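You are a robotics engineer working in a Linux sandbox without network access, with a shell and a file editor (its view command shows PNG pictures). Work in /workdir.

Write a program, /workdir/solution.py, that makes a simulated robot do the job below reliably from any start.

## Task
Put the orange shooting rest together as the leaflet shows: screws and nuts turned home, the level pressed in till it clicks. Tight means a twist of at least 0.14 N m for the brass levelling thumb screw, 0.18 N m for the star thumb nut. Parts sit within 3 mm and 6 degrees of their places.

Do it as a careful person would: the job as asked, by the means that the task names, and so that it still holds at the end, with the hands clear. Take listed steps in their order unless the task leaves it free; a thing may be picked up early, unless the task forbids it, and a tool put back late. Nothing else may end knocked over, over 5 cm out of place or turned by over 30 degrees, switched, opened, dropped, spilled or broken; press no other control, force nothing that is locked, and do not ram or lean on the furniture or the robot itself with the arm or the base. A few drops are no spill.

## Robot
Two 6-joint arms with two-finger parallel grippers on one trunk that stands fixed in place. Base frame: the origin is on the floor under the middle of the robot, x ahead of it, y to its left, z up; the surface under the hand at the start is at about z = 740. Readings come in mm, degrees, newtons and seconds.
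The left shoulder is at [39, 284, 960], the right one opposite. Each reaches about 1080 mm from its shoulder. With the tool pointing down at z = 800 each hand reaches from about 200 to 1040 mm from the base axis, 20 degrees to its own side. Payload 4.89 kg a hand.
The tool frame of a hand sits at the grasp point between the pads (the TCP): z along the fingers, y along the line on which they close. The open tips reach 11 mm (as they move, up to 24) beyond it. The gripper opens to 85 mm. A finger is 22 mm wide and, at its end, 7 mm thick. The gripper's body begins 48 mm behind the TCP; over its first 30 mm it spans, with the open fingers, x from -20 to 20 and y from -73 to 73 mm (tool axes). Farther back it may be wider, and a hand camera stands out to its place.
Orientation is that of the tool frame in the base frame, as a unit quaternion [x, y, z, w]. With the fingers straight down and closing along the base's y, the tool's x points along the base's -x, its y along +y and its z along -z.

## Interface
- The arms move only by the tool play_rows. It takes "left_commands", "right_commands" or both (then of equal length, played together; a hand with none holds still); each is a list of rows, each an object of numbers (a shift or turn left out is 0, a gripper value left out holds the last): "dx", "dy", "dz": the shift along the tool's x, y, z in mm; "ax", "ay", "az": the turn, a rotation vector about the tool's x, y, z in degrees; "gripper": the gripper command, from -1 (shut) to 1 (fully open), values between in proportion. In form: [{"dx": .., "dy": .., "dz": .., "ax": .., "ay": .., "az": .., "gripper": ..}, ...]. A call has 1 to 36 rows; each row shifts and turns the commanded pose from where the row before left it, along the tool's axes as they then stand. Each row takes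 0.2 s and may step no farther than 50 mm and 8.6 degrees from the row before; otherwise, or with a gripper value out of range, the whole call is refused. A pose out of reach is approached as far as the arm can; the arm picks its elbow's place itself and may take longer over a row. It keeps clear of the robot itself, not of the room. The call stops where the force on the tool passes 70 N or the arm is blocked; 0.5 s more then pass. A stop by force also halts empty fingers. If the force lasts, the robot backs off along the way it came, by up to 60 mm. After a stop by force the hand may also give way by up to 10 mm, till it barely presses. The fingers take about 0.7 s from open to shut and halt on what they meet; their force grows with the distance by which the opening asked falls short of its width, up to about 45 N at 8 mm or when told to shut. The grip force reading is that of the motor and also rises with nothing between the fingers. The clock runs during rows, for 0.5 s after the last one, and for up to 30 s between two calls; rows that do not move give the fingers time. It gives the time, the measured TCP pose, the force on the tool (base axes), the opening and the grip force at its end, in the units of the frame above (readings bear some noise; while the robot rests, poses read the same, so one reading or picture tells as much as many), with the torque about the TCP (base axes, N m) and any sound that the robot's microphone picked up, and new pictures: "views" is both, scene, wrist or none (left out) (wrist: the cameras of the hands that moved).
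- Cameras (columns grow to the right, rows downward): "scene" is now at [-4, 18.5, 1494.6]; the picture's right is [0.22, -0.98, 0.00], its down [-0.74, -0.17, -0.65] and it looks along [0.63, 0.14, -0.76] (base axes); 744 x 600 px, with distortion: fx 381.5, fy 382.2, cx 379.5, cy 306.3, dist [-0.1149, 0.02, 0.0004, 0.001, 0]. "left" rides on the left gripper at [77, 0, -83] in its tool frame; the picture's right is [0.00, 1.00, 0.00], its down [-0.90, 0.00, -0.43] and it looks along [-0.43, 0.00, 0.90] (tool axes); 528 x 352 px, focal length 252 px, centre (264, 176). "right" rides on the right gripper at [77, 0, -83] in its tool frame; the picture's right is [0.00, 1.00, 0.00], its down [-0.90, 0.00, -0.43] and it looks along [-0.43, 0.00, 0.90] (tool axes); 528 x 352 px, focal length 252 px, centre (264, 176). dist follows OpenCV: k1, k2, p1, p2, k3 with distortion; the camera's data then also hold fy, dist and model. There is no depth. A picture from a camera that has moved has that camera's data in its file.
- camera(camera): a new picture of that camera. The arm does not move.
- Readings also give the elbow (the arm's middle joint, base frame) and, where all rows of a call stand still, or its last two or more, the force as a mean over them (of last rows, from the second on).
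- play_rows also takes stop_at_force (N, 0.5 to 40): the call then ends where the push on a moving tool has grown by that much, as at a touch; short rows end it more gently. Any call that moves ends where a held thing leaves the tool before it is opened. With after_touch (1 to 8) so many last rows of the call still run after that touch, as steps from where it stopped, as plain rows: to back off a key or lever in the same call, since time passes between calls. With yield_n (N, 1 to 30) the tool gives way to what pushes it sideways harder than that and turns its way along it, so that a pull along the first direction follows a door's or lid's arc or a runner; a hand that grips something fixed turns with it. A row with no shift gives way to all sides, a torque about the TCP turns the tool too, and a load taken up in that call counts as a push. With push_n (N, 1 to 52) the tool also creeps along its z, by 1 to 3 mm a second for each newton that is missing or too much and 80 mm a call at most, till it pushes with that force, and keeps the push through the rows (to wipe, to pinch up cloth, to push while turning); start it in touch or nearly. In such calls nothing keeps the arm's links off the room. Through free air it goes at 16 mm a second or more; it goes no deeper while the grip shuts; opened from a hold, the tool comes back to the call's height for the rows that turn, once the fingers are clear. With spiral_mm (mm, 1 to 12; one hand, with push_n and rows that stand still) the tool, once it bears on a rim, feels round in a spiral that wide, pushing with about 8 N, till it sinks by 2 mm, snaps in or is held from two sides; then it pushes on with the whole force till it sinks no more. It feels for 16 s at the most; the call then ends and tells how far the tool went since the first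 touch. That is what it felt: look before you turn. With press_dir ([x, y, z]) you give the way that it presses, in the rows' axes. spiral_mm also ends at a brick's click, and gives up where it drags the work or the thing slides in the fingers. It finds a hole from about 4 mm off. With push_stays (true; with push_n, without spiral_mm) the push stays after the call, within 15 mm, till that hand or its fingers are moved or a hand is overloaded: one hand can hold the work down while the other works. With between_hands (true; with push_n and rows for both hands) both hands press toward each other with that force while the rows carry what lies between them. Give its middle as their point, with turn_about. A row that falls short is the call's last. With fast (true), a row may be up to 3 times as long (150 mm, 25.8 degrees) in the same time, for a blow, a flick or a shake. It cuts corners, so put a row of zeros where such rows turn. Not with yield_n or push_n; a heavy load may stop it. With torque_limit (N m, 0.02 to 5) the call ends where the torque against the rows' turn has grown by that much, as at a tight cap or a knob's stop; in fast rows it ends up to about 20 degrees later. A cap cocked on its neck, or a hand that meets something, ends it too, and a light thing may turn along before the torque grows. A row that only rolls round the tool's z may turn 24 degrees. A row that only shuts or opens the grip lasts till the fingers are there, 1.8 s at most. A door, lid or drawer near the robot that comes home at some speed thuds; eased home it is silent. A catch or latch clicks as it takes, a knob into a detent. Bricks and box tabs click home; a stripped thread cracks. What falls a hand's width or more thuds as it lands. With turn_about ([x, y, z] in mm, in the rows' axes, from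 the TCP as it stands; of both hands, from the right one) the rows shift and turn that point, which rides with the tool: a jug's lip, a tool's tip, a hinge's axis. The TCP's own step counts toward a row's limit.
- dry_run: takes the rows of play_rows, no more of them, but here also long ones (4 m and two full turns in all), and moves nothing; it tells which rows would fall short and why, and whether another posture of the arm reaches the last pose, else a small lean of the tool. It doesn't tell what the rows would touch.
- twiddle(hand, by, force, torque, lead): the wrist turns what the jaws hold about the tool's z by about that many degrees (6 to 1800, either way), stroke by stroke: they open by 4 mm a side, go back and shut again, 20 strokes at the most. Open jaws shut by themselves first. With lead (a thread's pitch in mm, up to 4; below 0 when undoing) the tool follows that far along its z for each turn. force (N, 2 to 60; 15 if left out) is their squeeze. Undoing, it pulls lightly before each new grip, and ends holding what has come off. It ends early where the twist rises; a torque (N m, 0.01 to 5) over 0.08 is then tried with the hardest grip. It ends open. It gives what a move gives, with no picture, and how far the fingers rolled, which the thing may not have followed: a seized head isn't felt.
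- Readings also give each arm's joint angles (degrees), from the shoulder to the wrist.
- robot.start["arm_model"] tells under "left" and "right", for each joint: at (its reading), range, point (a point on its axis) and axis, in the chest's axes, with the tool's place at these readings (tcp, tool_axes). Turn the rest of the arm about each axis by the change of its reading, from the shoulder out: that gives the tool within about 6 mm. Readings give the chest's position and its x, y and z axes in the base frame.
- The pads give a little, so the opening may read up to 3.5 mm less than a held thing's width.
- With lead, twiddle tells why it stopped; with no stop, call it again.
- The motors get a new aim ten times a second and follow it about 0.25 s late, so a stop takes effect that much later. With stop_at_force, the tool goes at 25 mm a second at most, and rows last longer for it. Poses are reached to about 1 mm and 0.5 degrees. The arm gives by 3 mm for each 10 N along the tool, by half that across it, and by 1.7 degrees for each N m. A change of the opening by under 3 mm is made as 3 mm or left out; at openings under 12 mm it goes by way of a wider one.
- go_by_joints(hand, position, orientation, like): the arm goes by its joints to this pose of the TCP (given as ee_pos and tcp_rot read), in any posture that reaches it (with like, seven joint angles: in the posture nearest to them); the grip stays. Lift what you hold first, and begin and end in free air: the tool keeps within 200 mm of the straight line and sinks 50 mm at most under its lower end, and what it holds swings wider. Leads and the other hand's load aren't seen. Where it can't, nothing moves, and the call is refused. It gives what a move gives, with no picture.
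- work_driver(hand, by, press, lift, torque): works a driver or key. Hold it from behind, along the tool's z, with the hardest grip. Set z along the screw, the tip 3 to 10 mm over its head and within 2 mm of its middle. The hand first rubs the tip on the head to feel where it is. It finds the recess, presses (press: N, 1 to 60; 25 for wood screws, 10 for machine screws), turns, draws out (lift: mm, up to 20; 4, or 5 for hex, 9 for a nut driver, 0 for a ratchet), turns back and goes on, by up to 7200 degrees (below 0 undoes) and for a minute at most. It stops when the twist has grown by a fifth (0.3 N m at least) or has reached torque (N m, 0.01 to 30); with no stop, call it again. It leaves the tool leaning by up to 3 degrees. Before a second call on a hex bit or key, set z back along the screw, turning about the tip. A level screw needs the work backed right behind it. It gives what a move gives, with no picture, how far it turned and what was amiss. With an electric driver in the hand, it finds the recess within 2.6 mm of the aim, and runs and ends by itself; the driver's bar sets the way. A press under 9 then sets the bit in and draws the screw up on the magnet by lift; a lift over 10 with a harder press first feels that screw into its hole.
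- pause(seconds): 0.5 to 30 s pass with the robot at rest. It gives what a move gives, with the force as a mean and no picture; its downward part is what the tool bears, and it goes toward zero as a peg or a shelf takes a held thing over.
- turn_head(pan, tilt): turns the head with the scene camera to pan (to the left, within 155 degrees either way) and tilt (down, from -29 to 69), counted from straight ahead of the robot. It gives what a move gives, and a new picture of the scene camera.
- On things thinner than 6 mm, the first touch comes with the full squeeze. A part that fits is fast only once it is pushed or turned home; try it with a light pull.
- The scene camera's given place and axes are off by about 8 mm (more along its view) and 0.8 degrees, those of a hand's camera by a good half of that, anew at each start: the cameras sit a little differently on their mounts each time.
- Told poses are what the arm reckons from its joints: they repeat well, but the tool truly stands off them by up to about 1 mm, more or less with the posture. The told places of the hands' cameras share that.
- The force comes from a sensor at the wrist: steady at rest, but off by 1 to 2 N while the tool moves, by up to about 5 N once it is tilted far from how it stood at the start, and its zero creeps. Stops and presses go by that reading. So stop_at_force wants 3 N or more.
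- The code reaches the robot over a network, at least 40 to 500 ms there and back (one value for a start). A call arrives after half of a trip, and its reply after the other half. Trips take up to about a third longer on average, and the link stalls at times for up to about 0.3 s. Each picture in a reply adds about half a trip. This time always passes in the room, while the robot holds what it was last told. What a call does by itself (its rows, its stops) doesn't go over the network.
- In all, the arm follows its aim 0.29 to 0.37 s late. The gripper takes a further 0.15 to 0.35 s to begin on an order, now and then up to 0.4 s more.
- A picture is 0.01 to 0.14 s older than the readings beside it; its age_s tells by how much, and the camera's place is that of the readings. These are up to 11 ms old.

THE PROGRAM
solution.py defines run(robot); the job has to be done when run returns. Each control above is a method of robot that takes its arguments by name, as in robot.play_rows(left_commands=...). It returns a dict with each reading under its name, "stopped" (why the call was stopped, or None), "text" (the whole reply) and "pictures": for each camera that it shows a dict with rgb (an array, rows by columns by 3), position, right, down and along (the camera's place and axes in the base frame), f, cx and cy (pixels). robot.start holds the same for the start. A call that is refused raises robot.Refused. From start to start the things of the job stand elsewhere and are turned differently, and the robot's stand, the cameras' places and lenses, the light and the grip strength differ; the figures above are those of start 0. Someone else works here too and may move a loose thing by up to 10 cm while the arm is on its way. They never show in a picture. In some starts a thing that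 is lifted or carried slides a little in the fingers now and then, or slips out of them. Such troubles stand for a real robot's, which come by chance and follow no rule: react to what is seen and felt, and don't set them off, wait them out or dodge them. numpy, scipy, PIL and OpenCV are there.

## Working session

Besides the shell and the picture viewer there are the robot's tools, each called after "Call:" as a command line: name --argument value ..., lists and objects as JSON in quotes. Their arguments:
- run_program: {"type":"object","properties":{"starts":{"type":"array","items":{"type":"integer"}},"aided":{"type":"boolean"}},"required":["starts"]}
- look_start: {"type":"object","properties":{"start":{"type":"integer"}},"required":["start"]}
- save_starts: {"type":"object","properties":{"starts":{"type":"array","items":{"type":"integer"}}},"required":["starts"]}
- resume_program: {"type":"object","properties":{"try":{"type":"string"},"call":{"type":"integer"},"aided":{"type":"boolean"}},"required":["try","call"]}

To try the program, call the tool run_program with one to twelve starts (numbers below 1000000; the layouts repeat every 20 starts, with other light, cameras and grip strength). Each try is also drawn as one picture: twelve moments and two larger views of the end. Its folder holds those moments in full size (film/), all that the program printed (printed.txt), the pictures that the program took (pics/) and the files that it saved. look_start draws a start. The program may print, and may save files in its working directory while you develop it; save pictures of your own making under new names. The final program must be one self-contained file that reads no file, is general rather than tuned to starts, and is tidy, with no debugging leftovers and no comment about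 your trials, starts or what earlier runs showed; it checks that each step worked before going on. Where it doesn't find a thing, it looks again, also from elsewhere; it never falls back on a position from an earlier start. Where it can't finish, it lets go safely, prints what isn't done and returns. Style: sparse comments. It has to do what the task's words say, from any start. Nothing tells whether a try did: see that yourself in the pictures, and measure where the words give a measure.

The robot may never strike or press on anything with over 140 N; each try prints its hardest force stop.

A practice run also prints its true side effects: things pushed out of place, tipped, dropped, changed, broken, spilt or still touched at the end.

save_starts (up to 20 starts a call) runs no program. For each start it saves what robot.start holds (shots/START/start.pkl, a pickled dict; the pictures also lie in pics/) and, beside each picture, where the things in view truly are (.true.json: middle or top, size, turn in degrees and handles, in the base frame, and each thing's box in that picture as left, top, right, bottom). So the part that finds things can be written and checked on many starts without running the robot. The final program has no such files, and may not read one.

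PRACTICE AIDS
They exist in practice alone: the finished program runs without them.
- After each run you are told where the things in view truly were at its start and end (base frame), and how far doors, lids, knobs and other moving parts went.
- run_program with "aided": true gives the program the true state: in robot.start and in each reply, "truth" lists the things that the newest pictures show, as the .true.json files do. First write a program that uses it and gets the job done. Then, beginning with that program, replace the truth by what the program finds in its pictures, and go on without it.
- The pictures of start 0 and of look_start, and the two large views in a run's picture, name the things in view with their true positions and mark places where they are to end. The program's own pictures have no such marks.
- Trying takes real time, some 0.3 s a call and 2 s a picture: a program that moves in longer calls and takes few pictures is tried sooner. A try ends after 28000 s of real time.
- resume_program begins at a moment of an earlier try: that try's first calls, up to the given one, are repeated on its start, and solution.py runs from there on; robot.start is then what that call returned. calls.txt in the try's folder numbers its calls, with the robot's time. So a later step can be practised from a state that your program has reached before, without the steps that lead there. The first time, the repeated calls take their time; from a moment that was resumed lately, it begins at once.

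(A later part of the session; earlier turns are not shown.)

View /workdir/pics/a.png

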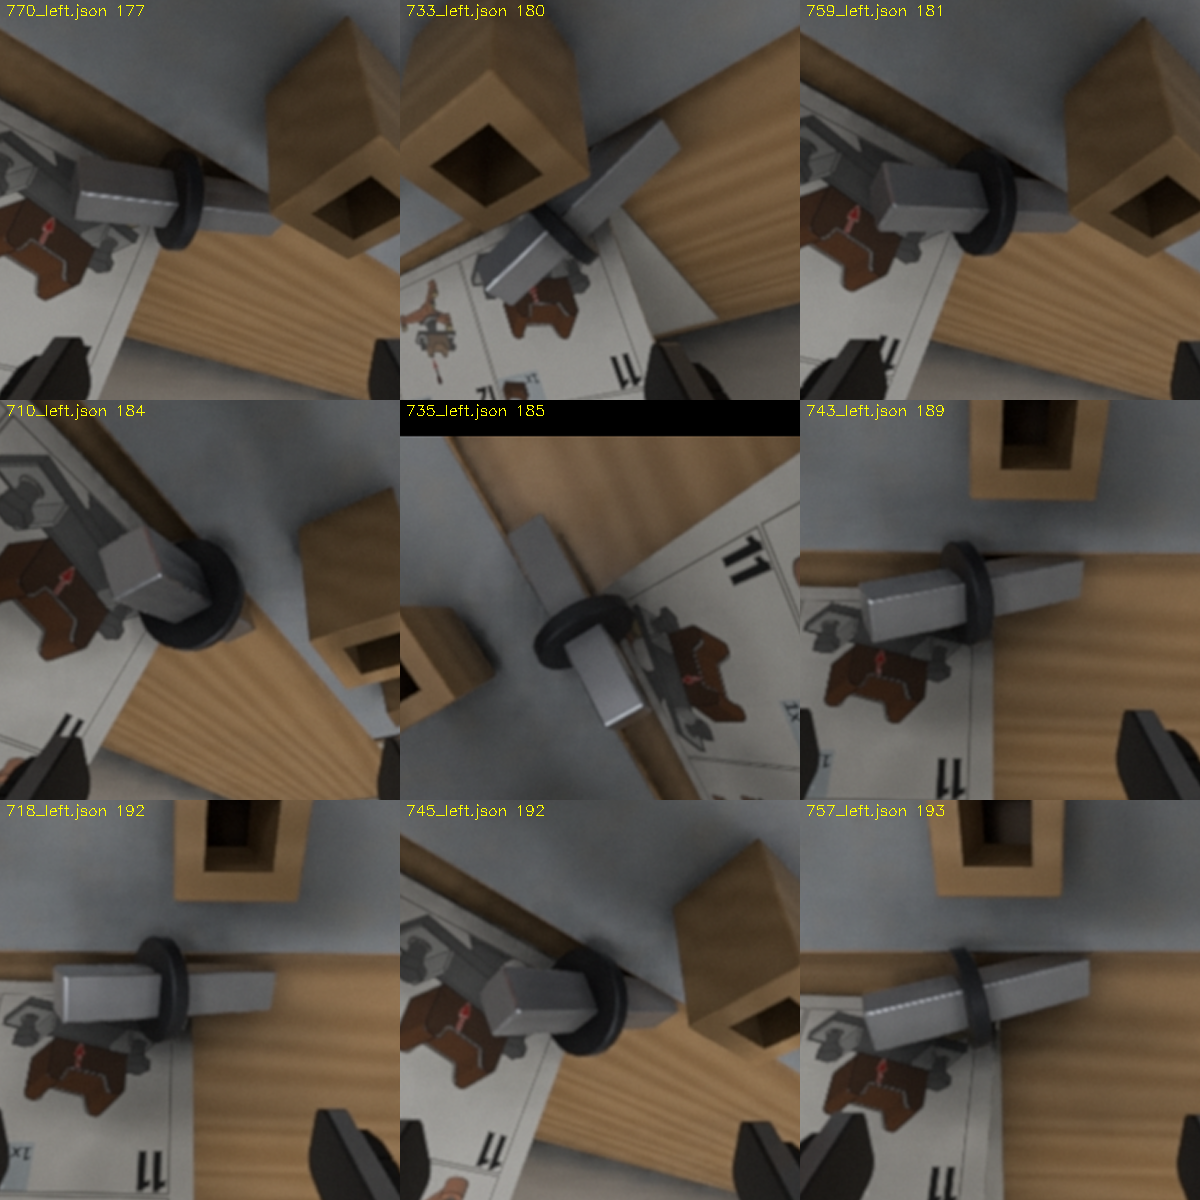

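```bash
cd /workdir && cat src/e_plan.py && cat dev/wrap.py | head -90
```

```text
# ---------------------------------------------------------------- planning the grips

BACK = 45.0
BLOCKED = 25.0


class Place:
    """Where a part can be put, counted from the part it goes on, if any.

    It enters the place `depth` above it and is let go up to `drop` above it.
    A part that has to be turned there must be held along its axis.
    """

    def __init__(self, local, parent=None, depth=0.0, drop=0.0, price=0.0, turned=False):
        self.local, self.parent, self.depth, self.drop = local, parent, depth, drop
        self.price, self.turned = price, turned

    @property
    def pose(self):
        return self.parent.pose @ self.local if self.parent else self.local


def lift_height(part, pose, world, room):
    """How far the part has to rise from a pose to have this much room all round."""
    solids, points = world.solids([part]), apply(pose, part.kind.points)
    heights = np.arange(0, 130, 4.0)
    clear = clearance(points + heights[:, None, None] * Z, solids, room + 1).min(1) >= room
    return heights[np.argmax(clear)] if clear.any() else 60.0


def ways_in(tools, rise):
    """The poses that the tool passes on its way in and out."""
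    return [tools, tools @ shift(z=-18), tools @ shift(z=-BACK), shift(z=rise / 2) @ tools, shift(z=rise) @ tools]


def hand_room(arm, tools, grip, rise, turned, solids):
    passed = ways_in(tools, rise) + [tools @ turn(Z, a) for a in range(20, 360, 20) if turned]
    return np.min([arm.room(tools, grip.width, solids, 6)] + [arm.room(T, grip.opening, solids, 6) for T in passed], 0)


def times_failed(arm, tools):
    """How often the arm has had trouble at about each of these poses."""
    return sum((np.sum(tools[..., :3, :3] * failed[:3, :3], (-2, -1)) > 2.85)
               & (norm(tools[..., :3, 3] - failed[:3, 3]) < 25) for failed in arm.failures)


def grip_costs(arm, part, place, world, grips):
    """For each grip of the part at this place, its cost and the tool pose that goes with it."""
    pose = shift(z=place.drop) @ place.pose
    rise = lift_height(part, pose, world, 8)
    fast = world.solids([p for p in world.parts if p is part or not p.fast])
    loose = [s for p in world.parts if p is not part and not p.fast for s in p.solids]
    tools = pose @ part.kind.spins[:, None] @ np.array([g.pose for g in grips])
    tilt = angle(tools[..., :3, 2], -Z)
    costs = np.where((tilt < 67) & [g.axial or not place.turned for g in grips],
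                     [g.cost for g in grips] + (tilt / 40) ** 2 + 6 * tools[..., 2, 1] ** 2, np.inf)
    costs += max(0, -arm.side * pose[1, 3] - 60) / 60
    costs += 6 * times_failed(arm, tools)
    live = np.isfinite(costs)
    margin = np.min([arm.inverse(poses)[1] for poses in ways_in(tools[live], rise)], 0)
    roll = abs(arm.inverse(tools[live])[0][:, 5])
    costs[live] += np.where(margin > 0, np.maximum(0, 1 - margin / 15) ** 2 * 3 + (roll / 170) ** 2, np.inf)
    best, chosen = np.full(len(grips), np.inf), tools[0].copy()
    widths = np.array([g.width for g in grips])
    while True:
        spin, least = costs.argmin(0), costs.min(0)
        pending = least < best - 0.3
        if not pending.any():
            return best, chosen
        for width in set(widths[pending]):
            g = np.nonzero(pending & (widths == width))[0]
            trial, grip, cost = tools[spin[g], g], grips[g[0]], least[g]
            cost[arm.room(trial, width, fast, 2) < 0.7] = np.inf
            for solids, needed, price in ((fast, 0.7, np.inf), (loose, 2, BLOCKED)):
                live = np.isfinite(cost)
                if live.any():
                    room = hand_room(arm, trial[live], grip, rise, place.turned, solids)
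                    cost[live] += np.where(room < needed, price, np.maximum(0, 4 - room) / 4)
            better = cost < best[g]
            best[g[better]], chosen[g[better]] = cost[better], trial[better]
            costs[spin[g], g] = np.inf


def free_spots(part, world, wishes):
    """Clear places on the table or board, the nearest one to each wish."""
    spots = apply(world.bench, np.mgrid[-380:101:20, -420:421:20, :1].reshape(3, -1).T)
    spots = spots[spots[:, 0] > 420]
    spots[:, 2] = world.floor(spots)
    ring = level(circle(part.kind.shape.radius + 14, sides=8), 0)
    even = np.ptp(world.floor(spots[:, None] + ring), axis=1) < 1
    things = world.solids([part])[3:]
    room = np.min([clearance(spots + (0, 0, z), things, 200) for z in (5, 18, 30, 50)], 0) - part.kind.shape.radius
    works = apply(world.base.pose, [(*foot, 0) for foot in FEET] + [(0, 0, 0)])
    room = np.minimum(room, norm((spots[:, None] - works)[..., :2]).min(1) - 85 - part.kind.shape.radius)
    cramped = np.where(even, 5 * np.maximum(0, 50 - room) + 100 * np.maximum(0, 12 - room), np.inf)
    return spots[sorted({np.argmin(cramped + norm((spots - wish)[:, :2])) for wish in wishes})]


def headings(kind, attitude, spot, price=0.0, span=360):
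    """Places on a spot with the part in this attitude, turned to all sides."""
    return [Place(kind.resting(turn(Z, yaw) @ attitude, spot), price=price) for yaw in range(0, span, 45)]


def stopovers(part, world, toward):
    """Places where the part can be set down for a new grip, or to be out of the way."""
    kind, places = part.kind, []
    others = [s for p in world.parts if p is not part and not p.fast for s in p.solids]
    for *point, depth in STANDS.get(part.name, []):
        place = Place(shift(*point), world.holders, depth)
        if clearance(apply(shift(z=6) @ place.pose, kind.points), others, 5).min() > 2:
            places.append(place)
    middle = np.array([min(world.bench[0, 3] - 230, 520), 0, 0])
    spots = free_spots(part, world, [part.centre, middle, (middle + toward) / 2])
    for spot, tilt in itertools.product(spots, LAYS.get(part.name, [])):
        span = 360 if tilt else 360 // len(kind.symmetry)
        places += headings(kind, turn(Y, tilt), spot, 4 if tilt else 2, span)
    return places + headings(kind, part.pose, spots[0], 12)


class Reach:
    """How well each arm, with each grip, can get at a part in a place."""

    def __init__(self, arms, part, place, world, grips=None):
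        self.arms, self.part, self.place, self.grips = arms, part, place, grips or part.kind.grips
        self.costs, self.tools = map(np.array, zip(*[grip_costs(arm, part, place, world, self.grips) for arm in arms]))

    def hop(self, other):
        return (self.costs + other.costs).min() + other.place.price + 5


class Move:
    """Taking a part in one place and putting it in another, with one grip."""

    def __init__(self, start, end, total=0.0):
        if not np.isfinite(start.hop(end) + total):
            raise NoGrip('there is no way to grip the %s' % start.part.name)
        a, g = np.unravel_index(np.argmin(start.costs + end.costs), end.costs.shape)
        self.arm, self.part, self.grip, self.place = start.arms[a], start.part, start.grips[g], end.place
        self.take, self.leave, self.total = start.tools[a, g], end.tools[a, g], total


def plan(arms, part, goals, world):
    """The next move toward one of the goals."""
    grips = part.kind.grips
    start = Reach(arms, part, Place(part.pose), world, grips)
    if not np.isfinite(start.costs).any():
        grips = part.kind.cramped_grips
        start = Reach(arms, part, Place(part.pose), world, grips)
    ends = [Reach(arms, part, goal, world, grips) for goal in goals]
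    if not any(np.isfinite(end.costs).any() for end in ends):
        raise Trouble('there is no room for the %s where it has to go' % part.name)
    ways, stops = [(start.hop(end), end) for end in ends], []
    if min(way[0] for way in ways) > 14 and np.isfinite(start.costs).any() and len(goals) == 1:
        for place in stopovers(part, world, goals[0].pose[:3, 3]):
            if place.price and min(way[0] for way in ways) < 22:
                break
            stops.append(Reach(arms, part, place, world, grips))
            ways.append((start.hop(stops[-1]) + stops[-1].hop(ends[0]), stops[-1]))
        ways += [(start.hop(a) + a.hop(b) + b.hop(ends[0]), a) for a, b in itertools.permutations(stops, 2)]
    total, end = min(ways, key=lambda way: way[0])
    if np.isinf(total) and np.isfinite(start.costs).any():
        return plan_tumble(arms, part, world, [g for g, cost in zip(grips, start.costs.min(0)) if np.isfinite(cost)])
    return Move(start, end, total)


def plan_tumble(arms, part, world, grips):
    """A move that sets the part down as nearly upright as one grip allows, for it to tip over from there."""
    start = Reach(arms, part, Place(part.pose), world, grips)
    spot = free_spots(part, world, [part.centre])[0]
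    for tilt in range(15, int(angle(part.pose[:3, 2], Z)) - 20, 15):
        places = [place for axis in (X, -X, Y, -Y) for place in headings(part.kind, turn(axis, tilt), spot)]
        end = min((Reach(arms, part, place, world, grips) for place in places), key=start.hop)
        if np.isfinite(start.hop(end)):
            return Move(start, end, 100)
    raise NoGrip('there is no way to stand the %s up' % part.name)


def fingertip_poses(part, leans):
    """Poses of the shut hand with its tips on the middle of the part's top."""
    points = apply(part.pose, part.kind.points)
    away = norm((points - part.centre)[:, :2])
    top = np.r_[part.centre[:2], points[away < away.min() + 8, 2].max()]
    tools = np.array([turn(Z, yaw) @ turn(Y, lean) @ DOWN @ turn(Z, roll)
                      for lean in leans for yaw in range(0, 360, 15) for roll in range(0, 360 if lean else 1, 90)])
    corners = carried(tools, Shape(hand_model(0)[0]).corners)
    lowest = corners[..., 2:] < corners[..., 2:].min(1, keepdims=True) + 0.1
    tools[:, :3, 3] = top - (corners * lowest).sum(1) / lowest.sum(1)
    return tools


def first_clear(arms, tools, shifts, solids):
    """The first of the poses that an arm can hold, with shut fingers, at each of the shifts; or None."""
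    found = []
    for arm in arms:
        good = (np.min([arm.inverse(shift(*s) @ tools)[1] for s in shifts], 0) > 3) & (times_failed(arm, tools) == 0)
        for s in shifts:
            if good.any():
                good[good] = arm.room(shift(*s) @ tools[good], 0, solids, 3) > 1
        found += [(i + norm(arm.base - tools[i, :3, 3]) / 5, arm, tools[i]) for i in np.nonzero(good)[0][:1]]
    return min(found, key=lambda f: f[0])[1:] if found else None


def plan_drag(arms, part, world):
    """An arm, the pose of its finger tips on the part, and a way along which to drag the part into the open."""
    solids, points = world.solids([part]), apply(shift(z=1.5) @ part.pose, part.kind.points)
    points = points[clearance(points, solids, 1) > 0]
    ways = np.vstack([level(circle(length, sides=24), 0) for length in (25, 60, 100)])
    openness = np.min([clearance(part.centre + ways + z * Z, solids[3:], 80) for z in (3, 30, 60, 100)], 0)
    tools = np.array([shift(*-back * unit(T[:2, 2] + T[:2, 0] / 100)) @ T
                      for T in fingertip_poses(part, (0, 15, 30, 45, 57)) for back in (0, 7)])
    hand, needs = hand_points(0)
    tools = tools[(clearance(carried(shift(z=3) @ tools, hand), part.solids, 6) - needs).min(1) > 0]
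    tools = tools[np.any([arm.room(tools, 0, solids, 3) > 1 for arm in arms], 0)]
    possible = []
    for way in ways[np.argsort(norm(ways) / 4 - openness)]:
        steps = np.linspace(0, 1, int(norm(way) / 6))[:, None] * way
        if len(tools) and clearance(points + steps[:, None], solids, 1).min() > -1:
            if choice := first_clear(arms, tools, [way, *steps[::2], 14 * Z, way + 14 * Z], solids):
                possible.append((*choice, way))
                end = Place(world.lowered(part.kind, shift(*way) @ part.pose))
                if Reach(arms, part, end, world).costs.min() < BLOCKED:
                    return possible[-1]
    if not possible:
        raise Trouble('the %s can be neither gripped nor dragged' % part.name)
    return possible[0]


# ================= dev wrapper
import pickle,os,time,glob,traceback,copy
np.set_printoptions(precision=1,suppress=True,linewidth=200)
CALLS=open('calls.pkl','wb'); LOG=open('log.txt','w',buffering=1); os.makedirs('dbg',exist_ok=True); os.makedirs('ck',exist_ok=True)
class Spy:
    Refused=Exception
    def __init__(s,r): s.r=r; s.start=r.start; s.n=0; s.t=r.start['time']; s.truth=r.start.get('truth'); s.Refused=r.Refused; s.pics=0
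    def __getattr__(s,name):
        f=getattr(s.r,name)
        def call(**k):
            try: r=f(**k)
            except s.r.Refused as e: log('REFUSED',name,e); raise
            s.n+=1; s.t=r.get('time',s.t)
            if r.get('truth'): s.truth=r['truth']
            pickle.dump((s.n,name,k,{a:b for a,b in r.items() if a not in('pictures',)},[(a.aim,a.hold if a.held else None) for a in JOB.arms]),CALLS); CALLS.flush()
            if name=='camera': s.pics+=1; return r
            h='left' if 'left_commands' in k or k.get('hand')=='left' else 'right'
            rows=k.get(h+'_commands',[]); o={a:(np.round(b,2).tolist() if isinstance(b,list) else b) for a,b in k.items() if 'commands' not in a}
            extra=' | '.join(l for l in r['text'].split('\n') if l.strip() and not re.match(r'(time|left_|right_|chest|head|truth|\w+ joints allow|stops so far)',l))
            extra=re.sub(r'stopped in row (\d+) \(\w+ hand\):',r'STOP\1',extra).replace('the force on the tool changed by as much as was asked','touch'); extra=re.sub(r'; the commanded pose[^|]*','',extra)
            if o.get('stop_at_force') and not r['stopped']: return r
            if o or r['stopped'] or extra or "'gripper': -1" in str(rows):
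                log('   .',name[:4],h[0],len(rows),o or '',np.array(r[h+'_ee_pos']),'F',np.array(r[h+'_wrist_force']),'gap',r[h+'_finger_gap'],extra[:330])
            return r
        return call
SPY=None; JOB=None
def log(*a): print('%d %.0f'%(SPY.n,SPY.t),*a,file=LOG)
_print=print
def print(*a,**k):
    if 'file' in k: _print(*a,**k)
    else: _print(*a); log('TROUBLE',*a)
def overlay(v,items,centre,k=2,box=(360,300)):
    im=cv2.resize((255*np.clip(v.image[:,:,::-1],0,1)**1.5).astype(np.uint8),None,fx=k,fy=k,interpolation=cv2.INTER_CUBIC)
    for sh,T in items:
        P,uv=v.outline(sh,T)[:2]
        for p,s in zip((uv+.5)*k-.5,v.sees(P)):
            if 0<p[0]<im.shape[1] and 0<p[1]<im.shape[0]: cv2.circle(im,(int(round(p[0])),int(round(p[1]))),1,(0,255,0) if s else (255,0,255),-1)
    c=np.clip(v.project(np.array(centre,float))[0]*k,0,v.size*k-1)
    return np.ascontiguousarray(cv2.getRectSubPix(im,box,tuple(map(float,c)))[::-1,::-1])
def shot(tag,v,sh,T,c=None):
    im=overlay(v,[(sh,T)],apply(T,sh.centre) if c is None else c,2 if sh.radius<45 or c is not None else 1)
    cv2.putText(im,'%d %s'%(SPY.n,tag),(3,14),0,0.5,(0,255,255),1)
    n=len(os.listdir('dbg')); cv2.imwrite('dbg/%04d_%03d_%s.jpg'%(SPY.n,n,tag.replace(' ','_')),im)
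NAME=dict(base='xx',holders='xx',screw='levelling',level='spirit',ring='thrust ring',wheel='height wheel',column='column',cradle='cradle',jaw='jaw',washer='washer',nut='thumb nut',bag='bag',pin='stop pin')
def truth_of(part,T):
    k=part.kind; c=apply(T,(k.shape.corners.min(0)+k.shape.corners.max(0))/2)
    ts=[t for t in SPY.truth or [] if NAME[part.name] in t['name']]
    if not ts: return ''
    t=min(ts,key=lambda t:norm(c-t['centre'])); return 'true d%s tilt %d/%.0f yaw %d'%(c-t['centre'],t['tilt'],angle(T[:3,2],Z),t['yaw'])
def brief(T):
    L=inv(JOB.world.bench)@T; return '%s tilt %.0f yaw %.0f'%(L[:3,3],angle(L[:3,2],Z),np.degrees(np.arctan2(L[1,0],L[0,0])))
def delta(T,E,frame):
    D=inv(frame)@T@inv(E)@frame; return '%s %s'%(D[:3,3],rotvec(D))
def trace(what,*a):
    if what=='reach':
        p,v,T,q=a; log('reach',p.name,'q %.2f'%q,T[:3,3]-p.pose[:3,3],truth_of(p,T)); shot('reach '+p.name,v,p.kind.shape,T)
    elif what=='hold':
        p,v,s,f,E,fr=a; log('still',p.name,'q %.2f'%s[2],delta(s[0],E,fr),truth_of(p,s[0])); shot('still '+p.name,v,p.kind.shape,s[0])
        if f[2]>s[2]+.05: log('SLID?',p.name,'q %.2f'%f[2],delta(f[0],E,fr),truth_of(p,f[0])); shot('slid '+p.name,v,p.kind.shape,f[0])
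    elif what=='guide':
        sh,v,T,q,E,fr=a; log(what,delta(T,E,fr),'q %.2f'%q if q else ''); shot(what,v,sh,T,fr[:3,3]+(0,0,15))
    elif what=='move':
        m,o=a; log('MOVE',m.part.name,m.arm.name,'w %.0f lean %d'%(m.grip.width,m.grip.lean),'tilt %.0f>%.0f'%(angle(m.take[:3,2],-Z),angle(m.leave[:3,2],-Z)),'from',brief(m.part.pose),'to',brief(m.place.pose),'BLOCKED by '+o.name if o else ''); pickle.dump((m.arm.name,m.part.name,m.take,m.leave,m.grip.width,JOB.world.bench,[(p.name,p.pose,p.fast) for p in JOB.world.parts]),open('ck/move%04d.pk'%SPY.n,'wb'))
    elif what=='seated':
        p,pl=a; log('SEATED',p.name,brief(p.pose),'misfit %.1f %.1f'%p.kind.misfit(p.pose,pl.pose),(inv(pl.pose)@p.pose)[:3,3],truth_of(p,p.pose))
    elif what=='kept':
        p,V,k,n=a; log('  study',p.name,'kept %.0f %.2f'%k[1:],brief(k[0]),'| anew %.0f %.2f'%n[1:],brief(n[0]),truth_of(p,k[0]))
    elif what=='trouble': log('TROUBLE',*a)
    else: log(what,*[round(x,1) if isinstance(x,float) else x for x in a])
_rec=recognise
def recognise(kind,views,centre,span,world,thorough=True):
    T,e,q=_rec(kind,views,centre,span,world,thorough); near=min(norm(v.eye-centre) for v in views)<260
    if near:
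        for v in views: shot('rec %s %.2f'%(kind.name,q),v,kind.shape,T)
    return T,e,q
def save(job,i):
    W=job.world
    st=dict(i=i,n=SPY.n,t=SPY.t,bench=W.bench,parts=[(p.name,p.pose,p.fast) for p in W.parts],arms=[(a.mount,a.bias,a.grey,a.aim) for a in job.arms],offsets=[a.offset for a in job.arms],key=[a.reply[a.name+'_ee_pos'] for a in job.arms])
    pickle.dump(st,open('ck/%04d.pkl'%SPY.n,'wb')); log('=== checkpoint step',i,'call',SPY.n,'pics',SPY.pics,'cpu %.0f'%time.process_time(),'rss %.0f'%(__import__('resource').getrusage(0).ru_maxrss/1024))
def restore(job):
    r=job.robot.start; best=None
    for f in glob.glob('/workdir/runs/*/ck/*.pkl'):
        st=pickle.load(open(f,'rb')); d=abs(st['t']-r['time'])*.05+sum(norm(np.subtract(k,r[a.name+'_ee_pos'])) for k,a in zip(st['key'],job.arms))
        if best is None or d<best[0]: best=d,st,f
    d,st,f=best; SPY.n=st['n']; log('restored',f,d); job.world.set_bench(st['bench'])
    P=job.world.parts[-len(st['parts']):]
    for p,(n,T,seat) in zip(P,st['parts']): p.put(T); p.fast=seat
    for p in P:
```

```bash
cd /workdir && cat src/g_job.py
```

```text
# ---------------------------------------------------------------- the job

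STUDS = [shift(0, 68 * side) @ turn(Z, -90 * side) for side in (1, -1)]
# The leaflet's steps: the part, what it goes on, its seats there, and how high above them it enters and is let go.
STEPS = [
    ('screw', 'base', [shift(x, y, 1) for x, y in FEET], 25, 7.5),
    ('level', 'base', [shift(LEVEL_X, 0, 36)], 7.5, 2.5),
    ('ring', 'base', [shift(z=HUB_TOP)], 16, 4),
    ('wheel', 'base', [shift(z=60)], 12, 0),
    ('column', 'base', [shift(z=24)], 48, 0),
    ('cradle', 'column', [shift(z=63.7)], 30, 0),
    ('jaw', 'cradle', [shift(z=38) @ stud for stud in STUDS], 20, 0),
    ('washer', 'cradle', [shift(z=41.4) @ stud for stud in STUDS], 16.6, 5.6),
    ('nut', 'cradle', [shift(z=44.4) @ stud for stud in STUDS], 13.6, 5.5),
    ('bag', 'cradle', [shift(z=38) @ turn(Z, 90)], 28, 0),
    ('pin', 'cradle', [shift(75.8, 0, 36.7)], 19, 0),
]
# The pitch of each thread, the twist in N m to which it is turned home, and the degrees turned between checks.
THREADS = {'screw': (1.25, 0.2, 720), 'nut': (1.0, 0.25, 240)}


class Job:
    def __init__(self, robot):
        self.robot, self.world = robot, World()
        self.arms = [Arm(robot, name, self.world) for name in ('left', 'right')]
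        self.lookout = Lookout(robot, self.world, self.arms)
        self.seats = [(name, Place(local, self.world.named(parent)[0], depth, drop, turned=name == 'nut'))
                      for name, parent, places, depth, drop in STEPS for local in places]

    def reach(self, move):
        """Brings the open fingers round the part, after a last look that it is still there."""
        arm, part, shape = self.lookout.use(move.arm), move.part, move.part.kind.shape
        arm.failures.append(move.take)
        arm.open(move.grip.opening)
        arm.travel(move.take @ shift(z=-BACK))
        view = arm.look().expect(self.world.solids([part]))
        pose, _, quality = best_fit(shape, [part.pose], [view], spread=(3, 3, 0.5, 1, 1, 2))
        trace('reach', part, view, pose, quality)
        if quality < 0.2 or part.kind.misfit(pose, part.pose)[0] > 3:
            raise Trouble('the %s is not where it was' % part.name)
        tilt = 0.05 if move.place.turned and move.take is move.leave else 1
        pose = refine(shape, part.pose, part.views + [view], spread=(1, 1, 1, tilt, tilt, 2), reaches=(3, 2))
        pose = self.world.settled(part.kind, pose)
        tool = pose @ inv(part.pose) @ move.take
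        part.put(pose)
        arm.settle(tool @ shift(z=5 - BACK))
        if not arm.feel(tool[:3, 2], [3] * 6 + [2] * 7 + [1] * 8):
            arm.settle(tool)
        elif (tool[:3, 3] - arm.pose[:3, 3]) @ tool[:3, 2] < 3:
            arm.line(arm.pose @ shift(z=-0.7))
        else:
            arm.line(tool @ shift(z=-BACK))
            raise Trouble('the fingers met something on the way to the %s' % part.name)
        if move.grip.flat:
            arm.open(move.grip.width + 5)
            arm.feel(tool[:3, 2], [0.5] * 9)
        arm.held, arm.hold, arm.grip = part, inv(arm.pose) @ part.pose, move.grip

    def take(self, move):
        arm, part, width = move.arm, move.part, move.grip.width
        self.reach(move)
        rise = lift_height(part, part.pose, self.world, 8)
        if width > 12 and not move.grip.flat:
            arm.open(width + 3)
        arm.open(0)
        if not max(width - 4, width / 3) < arm.gap < width + 3:
            self.let_go(arm)
            raise Trouble('the fingers missed the %s' % part.name)
        if arm.feel(Z, [1.5] * 4 + [4] * int(rise / 4), 20):
            self.let_go(arm)
            raise Trouble('the %s is stuck' % part.name)
        arm.failures.pop()

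    def let_go(self, arm):
        arm.held.put(arm.pose @ arm.hold)
        arm.held = None
        arm.open(arm.grip.opening)
        arm.line(arm.aim @ shift(z=-BACK), 8)

    def check_hold(self, arm, view):
        """Finds how the part now sits between the pads; tells whether it has slid."""
        part, shape = arm.held, arm.held.kind.shape
        view.expect(self.world.solids([part]))
        view.likelihoods['white'] = view.likelihood('steel')
        expected = arm.pose @ arm.hold
        grip = placed(arm.pose, apply(expected, arm.grip.point))
        # One picture doesn't show shifts along its line of sight, so a slide is taken to go downward if it can.
        sight, fall = [unit(way @ grip[:3, :3] * (1, 0, 1)) for way in (grip[:3, 3] - view.eye, -Z)]
        across, aside = np.cross(Y, sight), np.cross(Y, fall)
        still = best_fit(shape, [expected], [view], spread=(0.1, 0.4, 0.4, 0.5, 0.7, 0.5),
                         frame=grip @ swing(Z, across), reaches=(3, 2, 2))
        slides = [(across, range(-30, 31, 5), -12, 18, 1.5)]
        if angle(sight, fall) > 25:
            slides = [(fall, range(-30, 31, 5), -4.5, 18, 1.5)]
        if 25 < angle(sight, fall) < 55:
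            slides.append((aside * np.sign(aside @ sight), [0], 3, 9, 3.5))
        fits = [(still[2] + 0.12, still)]
        for way, turns, first, last, least in slides:
            frame = grip @ swing(Z, way)
            poses = np.array([frame @ turn(Y, a) @ inv(frame) @ expected for a in turns])
            offsets = np.arange(first, last + 0.1, 1.5)[:, None] * frame[:3, 2]
            scores = sweep(shape, poses, offsets, [view], 1.5)
            unturned = shift(*offsets[scores[len(turns) // 2].argmax()]) @ expected
            for start, play in [(unturned, 0.3)] + [(T, 4) for T in leaders(poses, offsets, scores, len(turns) // 3)]:
                spread = 0.2, 0.4, 3, 1, play, 1
                fit = best_fit(shape, [start], [view], spread=spread, frame=frame, reaches=(4, 3, 2, 2))
                distance, turned = part.kind.misfit(fit[0], still[0])
                if (distance > least or turned > 6) and fit[2] > (0.25 if turned < 4 else 0.33) and fit[1] > still[1]:
                    fits.append((fit[2] - max(0, turned - 3) / 70, fit))
        best = max(fits, key=lambda fit: fit[0])[1]
        trace('hold', part, view, still, best, expected, grip)
        arm.hold = inv(arm.pose) @ best[0]
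        part.put(best[0])
        return best is not still

    def align(self, place, views):
        """Corrects the pose of what a place belongs to."""
        world, frame = self.world, shift(*place.pose[:3, 3])
        views = [view.expect(world.solids()) for view in views]
        guides = [(world.holders if place.parent is world.holders else world.base, 0.05)]
        if place.parent.name == 'cradle':
            guides.append((place.parent, 0.4))
        for part, tilt in guides:
            spread = 1.5, 1.5, 0.3, tilt, tilt, 0.6
            pose = refine(part.kind.shape, part.pose, views, spread, frame, (6, 4, 3, 2, 2), part.load)
            trace('guide', part.kind.shape, views[-1], pose, 0, part.pose, frame)
            part.put(pose)

    def rethink(self, arm, places):
        """The best of these places for the part as it is held now, and the tool's pose there."""
        grip = copy.copy(arm.grip)
        grip.pose = inv(arm.hold)
        grip.axial = grip.axial and angle(grip.pose[:3, 2], -Z) < 6 and norm(grip.pose[:2, 3]) < 4
        best = min((Reach([arm], arm.held, place, self.world, [grip]) for place in places),
                   key=lambda r: r.costs.min() + r.place.price)
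        if best.costs.min() >= BLOCKED:
            raise Trouble('the %s cannot be put there as it is held' % arm.held.name)
        return best.place, best.tools[0, 0]

    def leave(self, arm, place, tool, checked=True):
        """Carries the held part to a place and lowers it into it, by feel."""
        part = arm.held

        def above(height):
            return shift(z=height) @ part.kind.nearest(place.pose, tool @ arm.hold) @ inv(arm.hold)

        arm.failures.append(tool)
        hover = max(place.depth + 8, lift_height(part, place.pose, self.world, 6))
        arm.travel(above(hover))
        for _ in range(3 * checked):
            view = arm.look()
            if not self.check_hold(arm, view):
                break
            arm.failures.pop()
            tool = self.rethink(arm, [place])[1]
            arm.failures.append(tool)
            arm.feel(Z, [3] * 3)
            arm.travel(above(hover))
        if place.parent and checked:
            self.align(place, [view])
        arm.settle(above(place.depth + 3))
        arm.feel(-Z, [0.7] * 9 + [1.2] * int(place.depth / 1.2 + 10))
        trace('height', arm.height_over(place), place.drop, place.depth)
        rim = max(place.depth - 7, place.drop + 2.5) if place.depth else np.inf
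        if arm.height_over(place) > rim:
            arm.push(8, 6)
            trace('height', arm.height_over(place))
        if arm.height_over(place) > rim:
            arm.push(8, spiral_mm=4)
            trace('height', arm.height_over(place))
        if place.depth and place.drop + 2.5 < arm.height_over(place) < rim:
            arm.push(7, 8, yield_n=2)
            trace('height', arm.height_over(place))
        if place.depth and not -7 < arm.height_over(place) <= rim:
            arm.line(shift(z=hover - arm.height_over(place)) @ arm.pose, 5)
            raise Trouble('the %s did not go in' % part.name)
        arm.failures.pop()

    def recover(self):
        """Leaves both hands empty; a part that is still held is set down."""
        for arm, attempt in itertools.product(self.arms, range(3)):
            try:
                if arm.held:
                    part = arm.held
                    part.put(arm.pose @ arm.hold)
                    spot = free_spots(part, self.world, [part.centre])[0]
                    places = headings(part.kind, part.pose, spot, 9)
                    if attempt == 0:
                        places += stopovers(part, self.world, part.centre)
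                    if attempt < 2:
                        self.leave(arm, *self.rethink(arm, places), checked=False)
                    else:
                        arm.feel(-Z, [2] * 150)
                    self.let_go(arm)
            except Trouble as trouble:
                print('Could not set a part down, because %s.' % trouble)

    def in_the_way(self, move):
        ends = (move.take[None], False), (move.leave[None], move.place.turned)
        for other in self.world.parts:
            if other is not move.part and not other.fast and other.solids:
                if min(hand_room(move.arm, tools, move.grip, 40, turned, other.solids) for tools, turned in ends) < 2:
                    return other
        return None

    def clear_for(self, move, waiting):
        """Puts aside a loose part that hinders the move; tells whether there was one."""
        other = self.in_the_way(move)
        trace('move', move, other)
        if other is None or other in waiting:
            return False
        if not other.views:
            self.lookout.find(other)
        if self.in_the_way(move) is other:
            places = [place for place in stopovers(other, self.world, other.centre)
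                      if norm(place.pose[:3, 3] - other.pose[:3, 3]) > 40]
            self.bring(other, places, [*waiting, move.part])
        return True

    def touch(self, arm, tool, past=3):
        """Lowers the shut finger tips to so far past this pose; tells whether they met something."""
        self.lookout.use(arm).open(0)
        arm.failures.append(tool)
        arm.travel(shift(z=12) @ tool)
        arm.failures.pop()
        arm.settle(shift(z=5) @ tool)
        return arm.feel(-Z, [0.5] * 2 * (5 + past), 3.5)

    def drag(self, part):
        arm, tool, way = plan_drag(self.arms, part, self.world)
        trace('drag', part.name, arm.name, way, angle(tool[:3, 2], -Z))
        touched = self.touch(arm, tool, 13)
        arm.failures.append(tool)
        if touched:
            arm.push(6, int(norm(way) / 3), way)
        else:
            arm.line(shift(*way) @ arm.aim, 3, stop_at_force=15)
        part.put(shift(*(arm.pose - tool)[:2, 3]) @ part.pose)
        arm.line(shift(z=14 + (tool - arm.aim)[2, 3]) @ arm.aim, 4)

    def bring(self, part, goals, waiting=()):
        """Brings the part to one of the goals, with new grips on the way if need be. It ends still held."""
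        for _ in range(8):
            if not part.views:
                self.lookout.find(part)
            try:
                move = plan(self.arms, part, goals, self.world)
            except NoGrip:
                self.drag(part)
                continue
            if not self.clear_for(move, waiting):
                self.take(move)
                self.leave(move.arm, move.place, move.leave)
                if move.place in goals and not waiting:
                    return move.arm
                self.let_go(move.arm)
                if move.place in goals:
                    return None
        raise Trouble('the %s could not be brought to its place' % part.name)

    def grip_axially(self, part, seat):
        """Gets the fingers round a part that stands in its seat, ready to turn it."""
        views = part.views
        part.put(placed(seat.pose, part.centre) @ shift(*-part.kind.shape.centre))
        part.views = views
        for _ in range(5):
            reach = Reach(self.arms, part, Place(part.pose, turned=True), self.world)
            move = Move(reach, reach)
            move.leave = move.take
            if not self.clear_for(move, ()):
                self.reach(move)
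                move.arm.failures.pop()
                return move.arm
        raise Trouble('there is no room to turn the %s' % part.name)

    def turn_home(self, arm, seat):
        """Turns the part down its thread, keeping the fingers where they belong; tells whether it got tight."""
        part = arm.held
        pitch, torque, stint = THREADS[part.name]
        home = apply(seat.pose, arm.grip.pose[:3, 3]) + 1.5 * Z
        travel = np.clip(arm.height_over(seat), 0, seat.drop + 1)
        rolled, tight, undone = 0, False, False
        while not tight and rolled < 360 * (seat.drop / pitch + 4):
            reply = arm.twiddle(by=stint, force=20, torque=torque, lead=pitch)
            if arm.gap < arm.grip.width - 5:
                arm.lose()
            rolled += max(reply['fingers rolled'], 120)
            left = max(0, travel - pitch * rolled / 360)
            astray = home + left * Z - arm.pose[:3, 3]
            # Fingers that have sunk too low may have caught on something else.
            tight = 'torque asked' in (reply['stopped'] or '') and astray[2] < 2.5
            if tight and left > 3 and not undone:
                arm.twiddle(by=-min(rolled + 240, 1800), force=45, lead=-pitch)
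                rolled, tight, undone = 0, False, True
            elif not tight and (abs(astray[2]) > 1.5 or norm(astray[:2]) > 2.5):
                arm.line(shift(*astray * (0.6, 0.6, 1)) @ arm.pose)
        arm.hold = inv(arm.pose) @ seat.pose
        self.let_go(arm)
        trace('turned', rolled, travel, tight)
        return tight

    def wedge_home(self, arm, seat):
        """Pushes the held bag down between the jaws, and away from a rail that it lands on."""
        across = seat.pose[:3, 1]
        for force in (20, 30, 40):
            unloaded = arm.torque
            arm.push(force, 10)
            trace('height', arm.height_over(seat))
            if arm.height_over(seat) < 1.5:
                return
            borne = 1000 * np.cross(Z, arm.torque - unloaded) @ across / force
            arm.line(shift(z=2.5) @ arm.pose)
            arm.line(shift(*-across * np.clip(borne / 12, -1.5, 1.5)) @ arm.aim)
        arm.push(20, 6)

    def square_up(self, arm, seat):
        """Takes the seated pin to the base's middle line, which turns the cradle straight within its play."""
        world, cradle = self.world, seat.parent
        # The first survey is the finer measure, unless the base has been pushed since.
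        base = world.bench if world.base.kind.misfit(world.base.pose, world.bench)[0] < 4 else world.base.pose
        ahead, aside = (inv(base) @ seat.pose)[:2, 3]
        trace('square', aside)
        if abs(aside) > 1:
            arm.line(shift(z=0.7) @ arm.pose)
            arm.feel(-np.sign(aside) * base[:3, 1], [abs(aside) / 6] * 6, 6)
            cradle.put(base @ turn(Z, -np.degrees(aside / ahead)) @ inv(base) @ cradle.pose)

    def clicked(self):
        return any('snap' in sound or 'click' in sound for arm in self.arms for sound in arm.sounds)

    def press_home(self, arm):
        for force in (35, 50):
            if not self.clicked():
                arm.push(force, 10)

    def poke_home(self, part):
        """Presses on a part that stands in its seat with the tips of the shut fingers."""
        choice = first_clear(self.arms, fingertip_poses(part, (0, 15)), (-3 * Z, 12 * Z), self.world.solids([part]))
        if not choice:
            raise Trouble('there is no room to press on the %s' % part.name)
        arm, tool = choice
        self.touch(arm, tool)
        self.press_home(arm)
        arm.line(shift(z=20) @ arm.aim, 5)
        part.views = []

    def sits(self, part, seat, slack=0.0, unmoved=SEEN):
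        """Whether the part is seen to sit in its seat, or no more than `slack` above it."""
        if not part.views:
            self.lookout.find(part, unmoved=unmoved)
            if norm(part.pose[:3, 3] - seat.pose[:3, 3]) < 30:
                self.align(seat, part.views)
                for view in part.views:
                    view.expect(self.world.solids([part]))
                trace('seated', part, seat)
        raised = shift(z=np.clip(part.pose[2, 3] - seat.pose[2, 3], -3, slack)) @ seat.pose
        if part.name in THREADS:
            off = part.pose[:3, 3] - raised[:3, 3]
            return norm(off[:2]) < 6 and abs(off[2]) < 2.9 and angle(part.pose[:3, 2], raised[:3, 2]) < 9
        distance, turned = part.kind.misfit(part.pose, raised)
        return distance < 2.9 and turned < (9 if slack else {'washer': 9, 'wheel': 4}.get(part.name, 5.5))

    def choose(self, name, seat):
        """The loose part of this kind that is easiest to bring to the seat."""
        def effort(part):
            if part.pose is None:
                return np.inf
            if norm(part.pose[:3, 3] - seat.pose[:3, 3]) < 30:
                return 0
            try:
                return plan(self.arms, part, [seat], self.world).total
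            except Trouble:
                return 1000

        loose = [p for p in self.world.named(name) if not p.fast]
        return min(loose, key=effort) if len(loose) > 1 else loose[0]

    def attempt(self, part, seat):
        """Tries once to get the part into its seat and fast there; tells whether it is."""
        threaded, clicks = part.name in THREADS, part.name == 'level'
        slack = seat.drop + 2 if threaded or clicks else 0
        if not self.sits(part, seat, slack):
            for arm in self.arms:
                arm.sounds = []
            arm = self.bring(part, [seat])
            if threaded and arm.grip.axial:
                return self.turn_home(arm, seat) and self.sits(part, seat, unmoved=GLIMPSED)
            if clicks and arm.grip.lean < 40:
                self.press_home(arm)
            if part.name == 'bag':
                self.wedge_home(arm, seat)
            if part.name == 'pin':
                self.square_up(arm, seat)
            self.let_go(arm)
            if not self.sits(part, seat, slack, unmoved=GLIMPSED):
                return False
        if threaded:
            return self.turn_home(self.grip_axially(part, seat), seat) and self.sits(part, seat, unmoved=GLIMPSED)
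        if clicks and not self.clicked():
            self.poke_home(part)
            return self.clicked() and self.sits(part, seat, unmoved=GLIMPSED)
        return True

    def fit(self, name, seat):
        """Does one step of the leaflet."""
        for arm in self.arms:
            arm.failures = []
        losses = 0
        for number in range(12):
            try:
                if number:
                    self.lookout.review()
                part = self.choose(name, seat)
                if self.attempt(part, seat):
                    part.put(part.kind.nearest(part.pose, seat.pose))
                    part.fast = True
                    seat.parent.riders.append(part)
                    return
            except Trouble as trouble:
                print('A setback: %s.' % trouble)
                losses += isinstance(trouble, Lost)
                if losses > 1:
                    raise
                self.recover()
                for other in self.world.parts:
                    other.views = []
        raise Trouble('the %s would not go into its place' % name)

    def withdraw(self):
        """Sets down whatever is held and takes both hands clear of the work."""
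        self.recover()
        for arm in self.arms:
            try:
                arm.park()
            except Trouble:
                with contextlib.suppress(Trouble):
                    arm.open(max(arm.gap, 30))
                    arm.feel(Z, [5] * 24, 10)


def run(robot):
    job = Job(robot)
    left = list(job.seats)
    try:
        job.lookout.set_up()
        while left:
            job.fit(*left[0])
            left.pop(0)
        print('The shooting rest is put together.')
    except Exception as trouble:
        print('Stopped: %s. Not done: %s.' % (trouble, ', '.join(name for name, _ in left)))
    job.withdraw()
```

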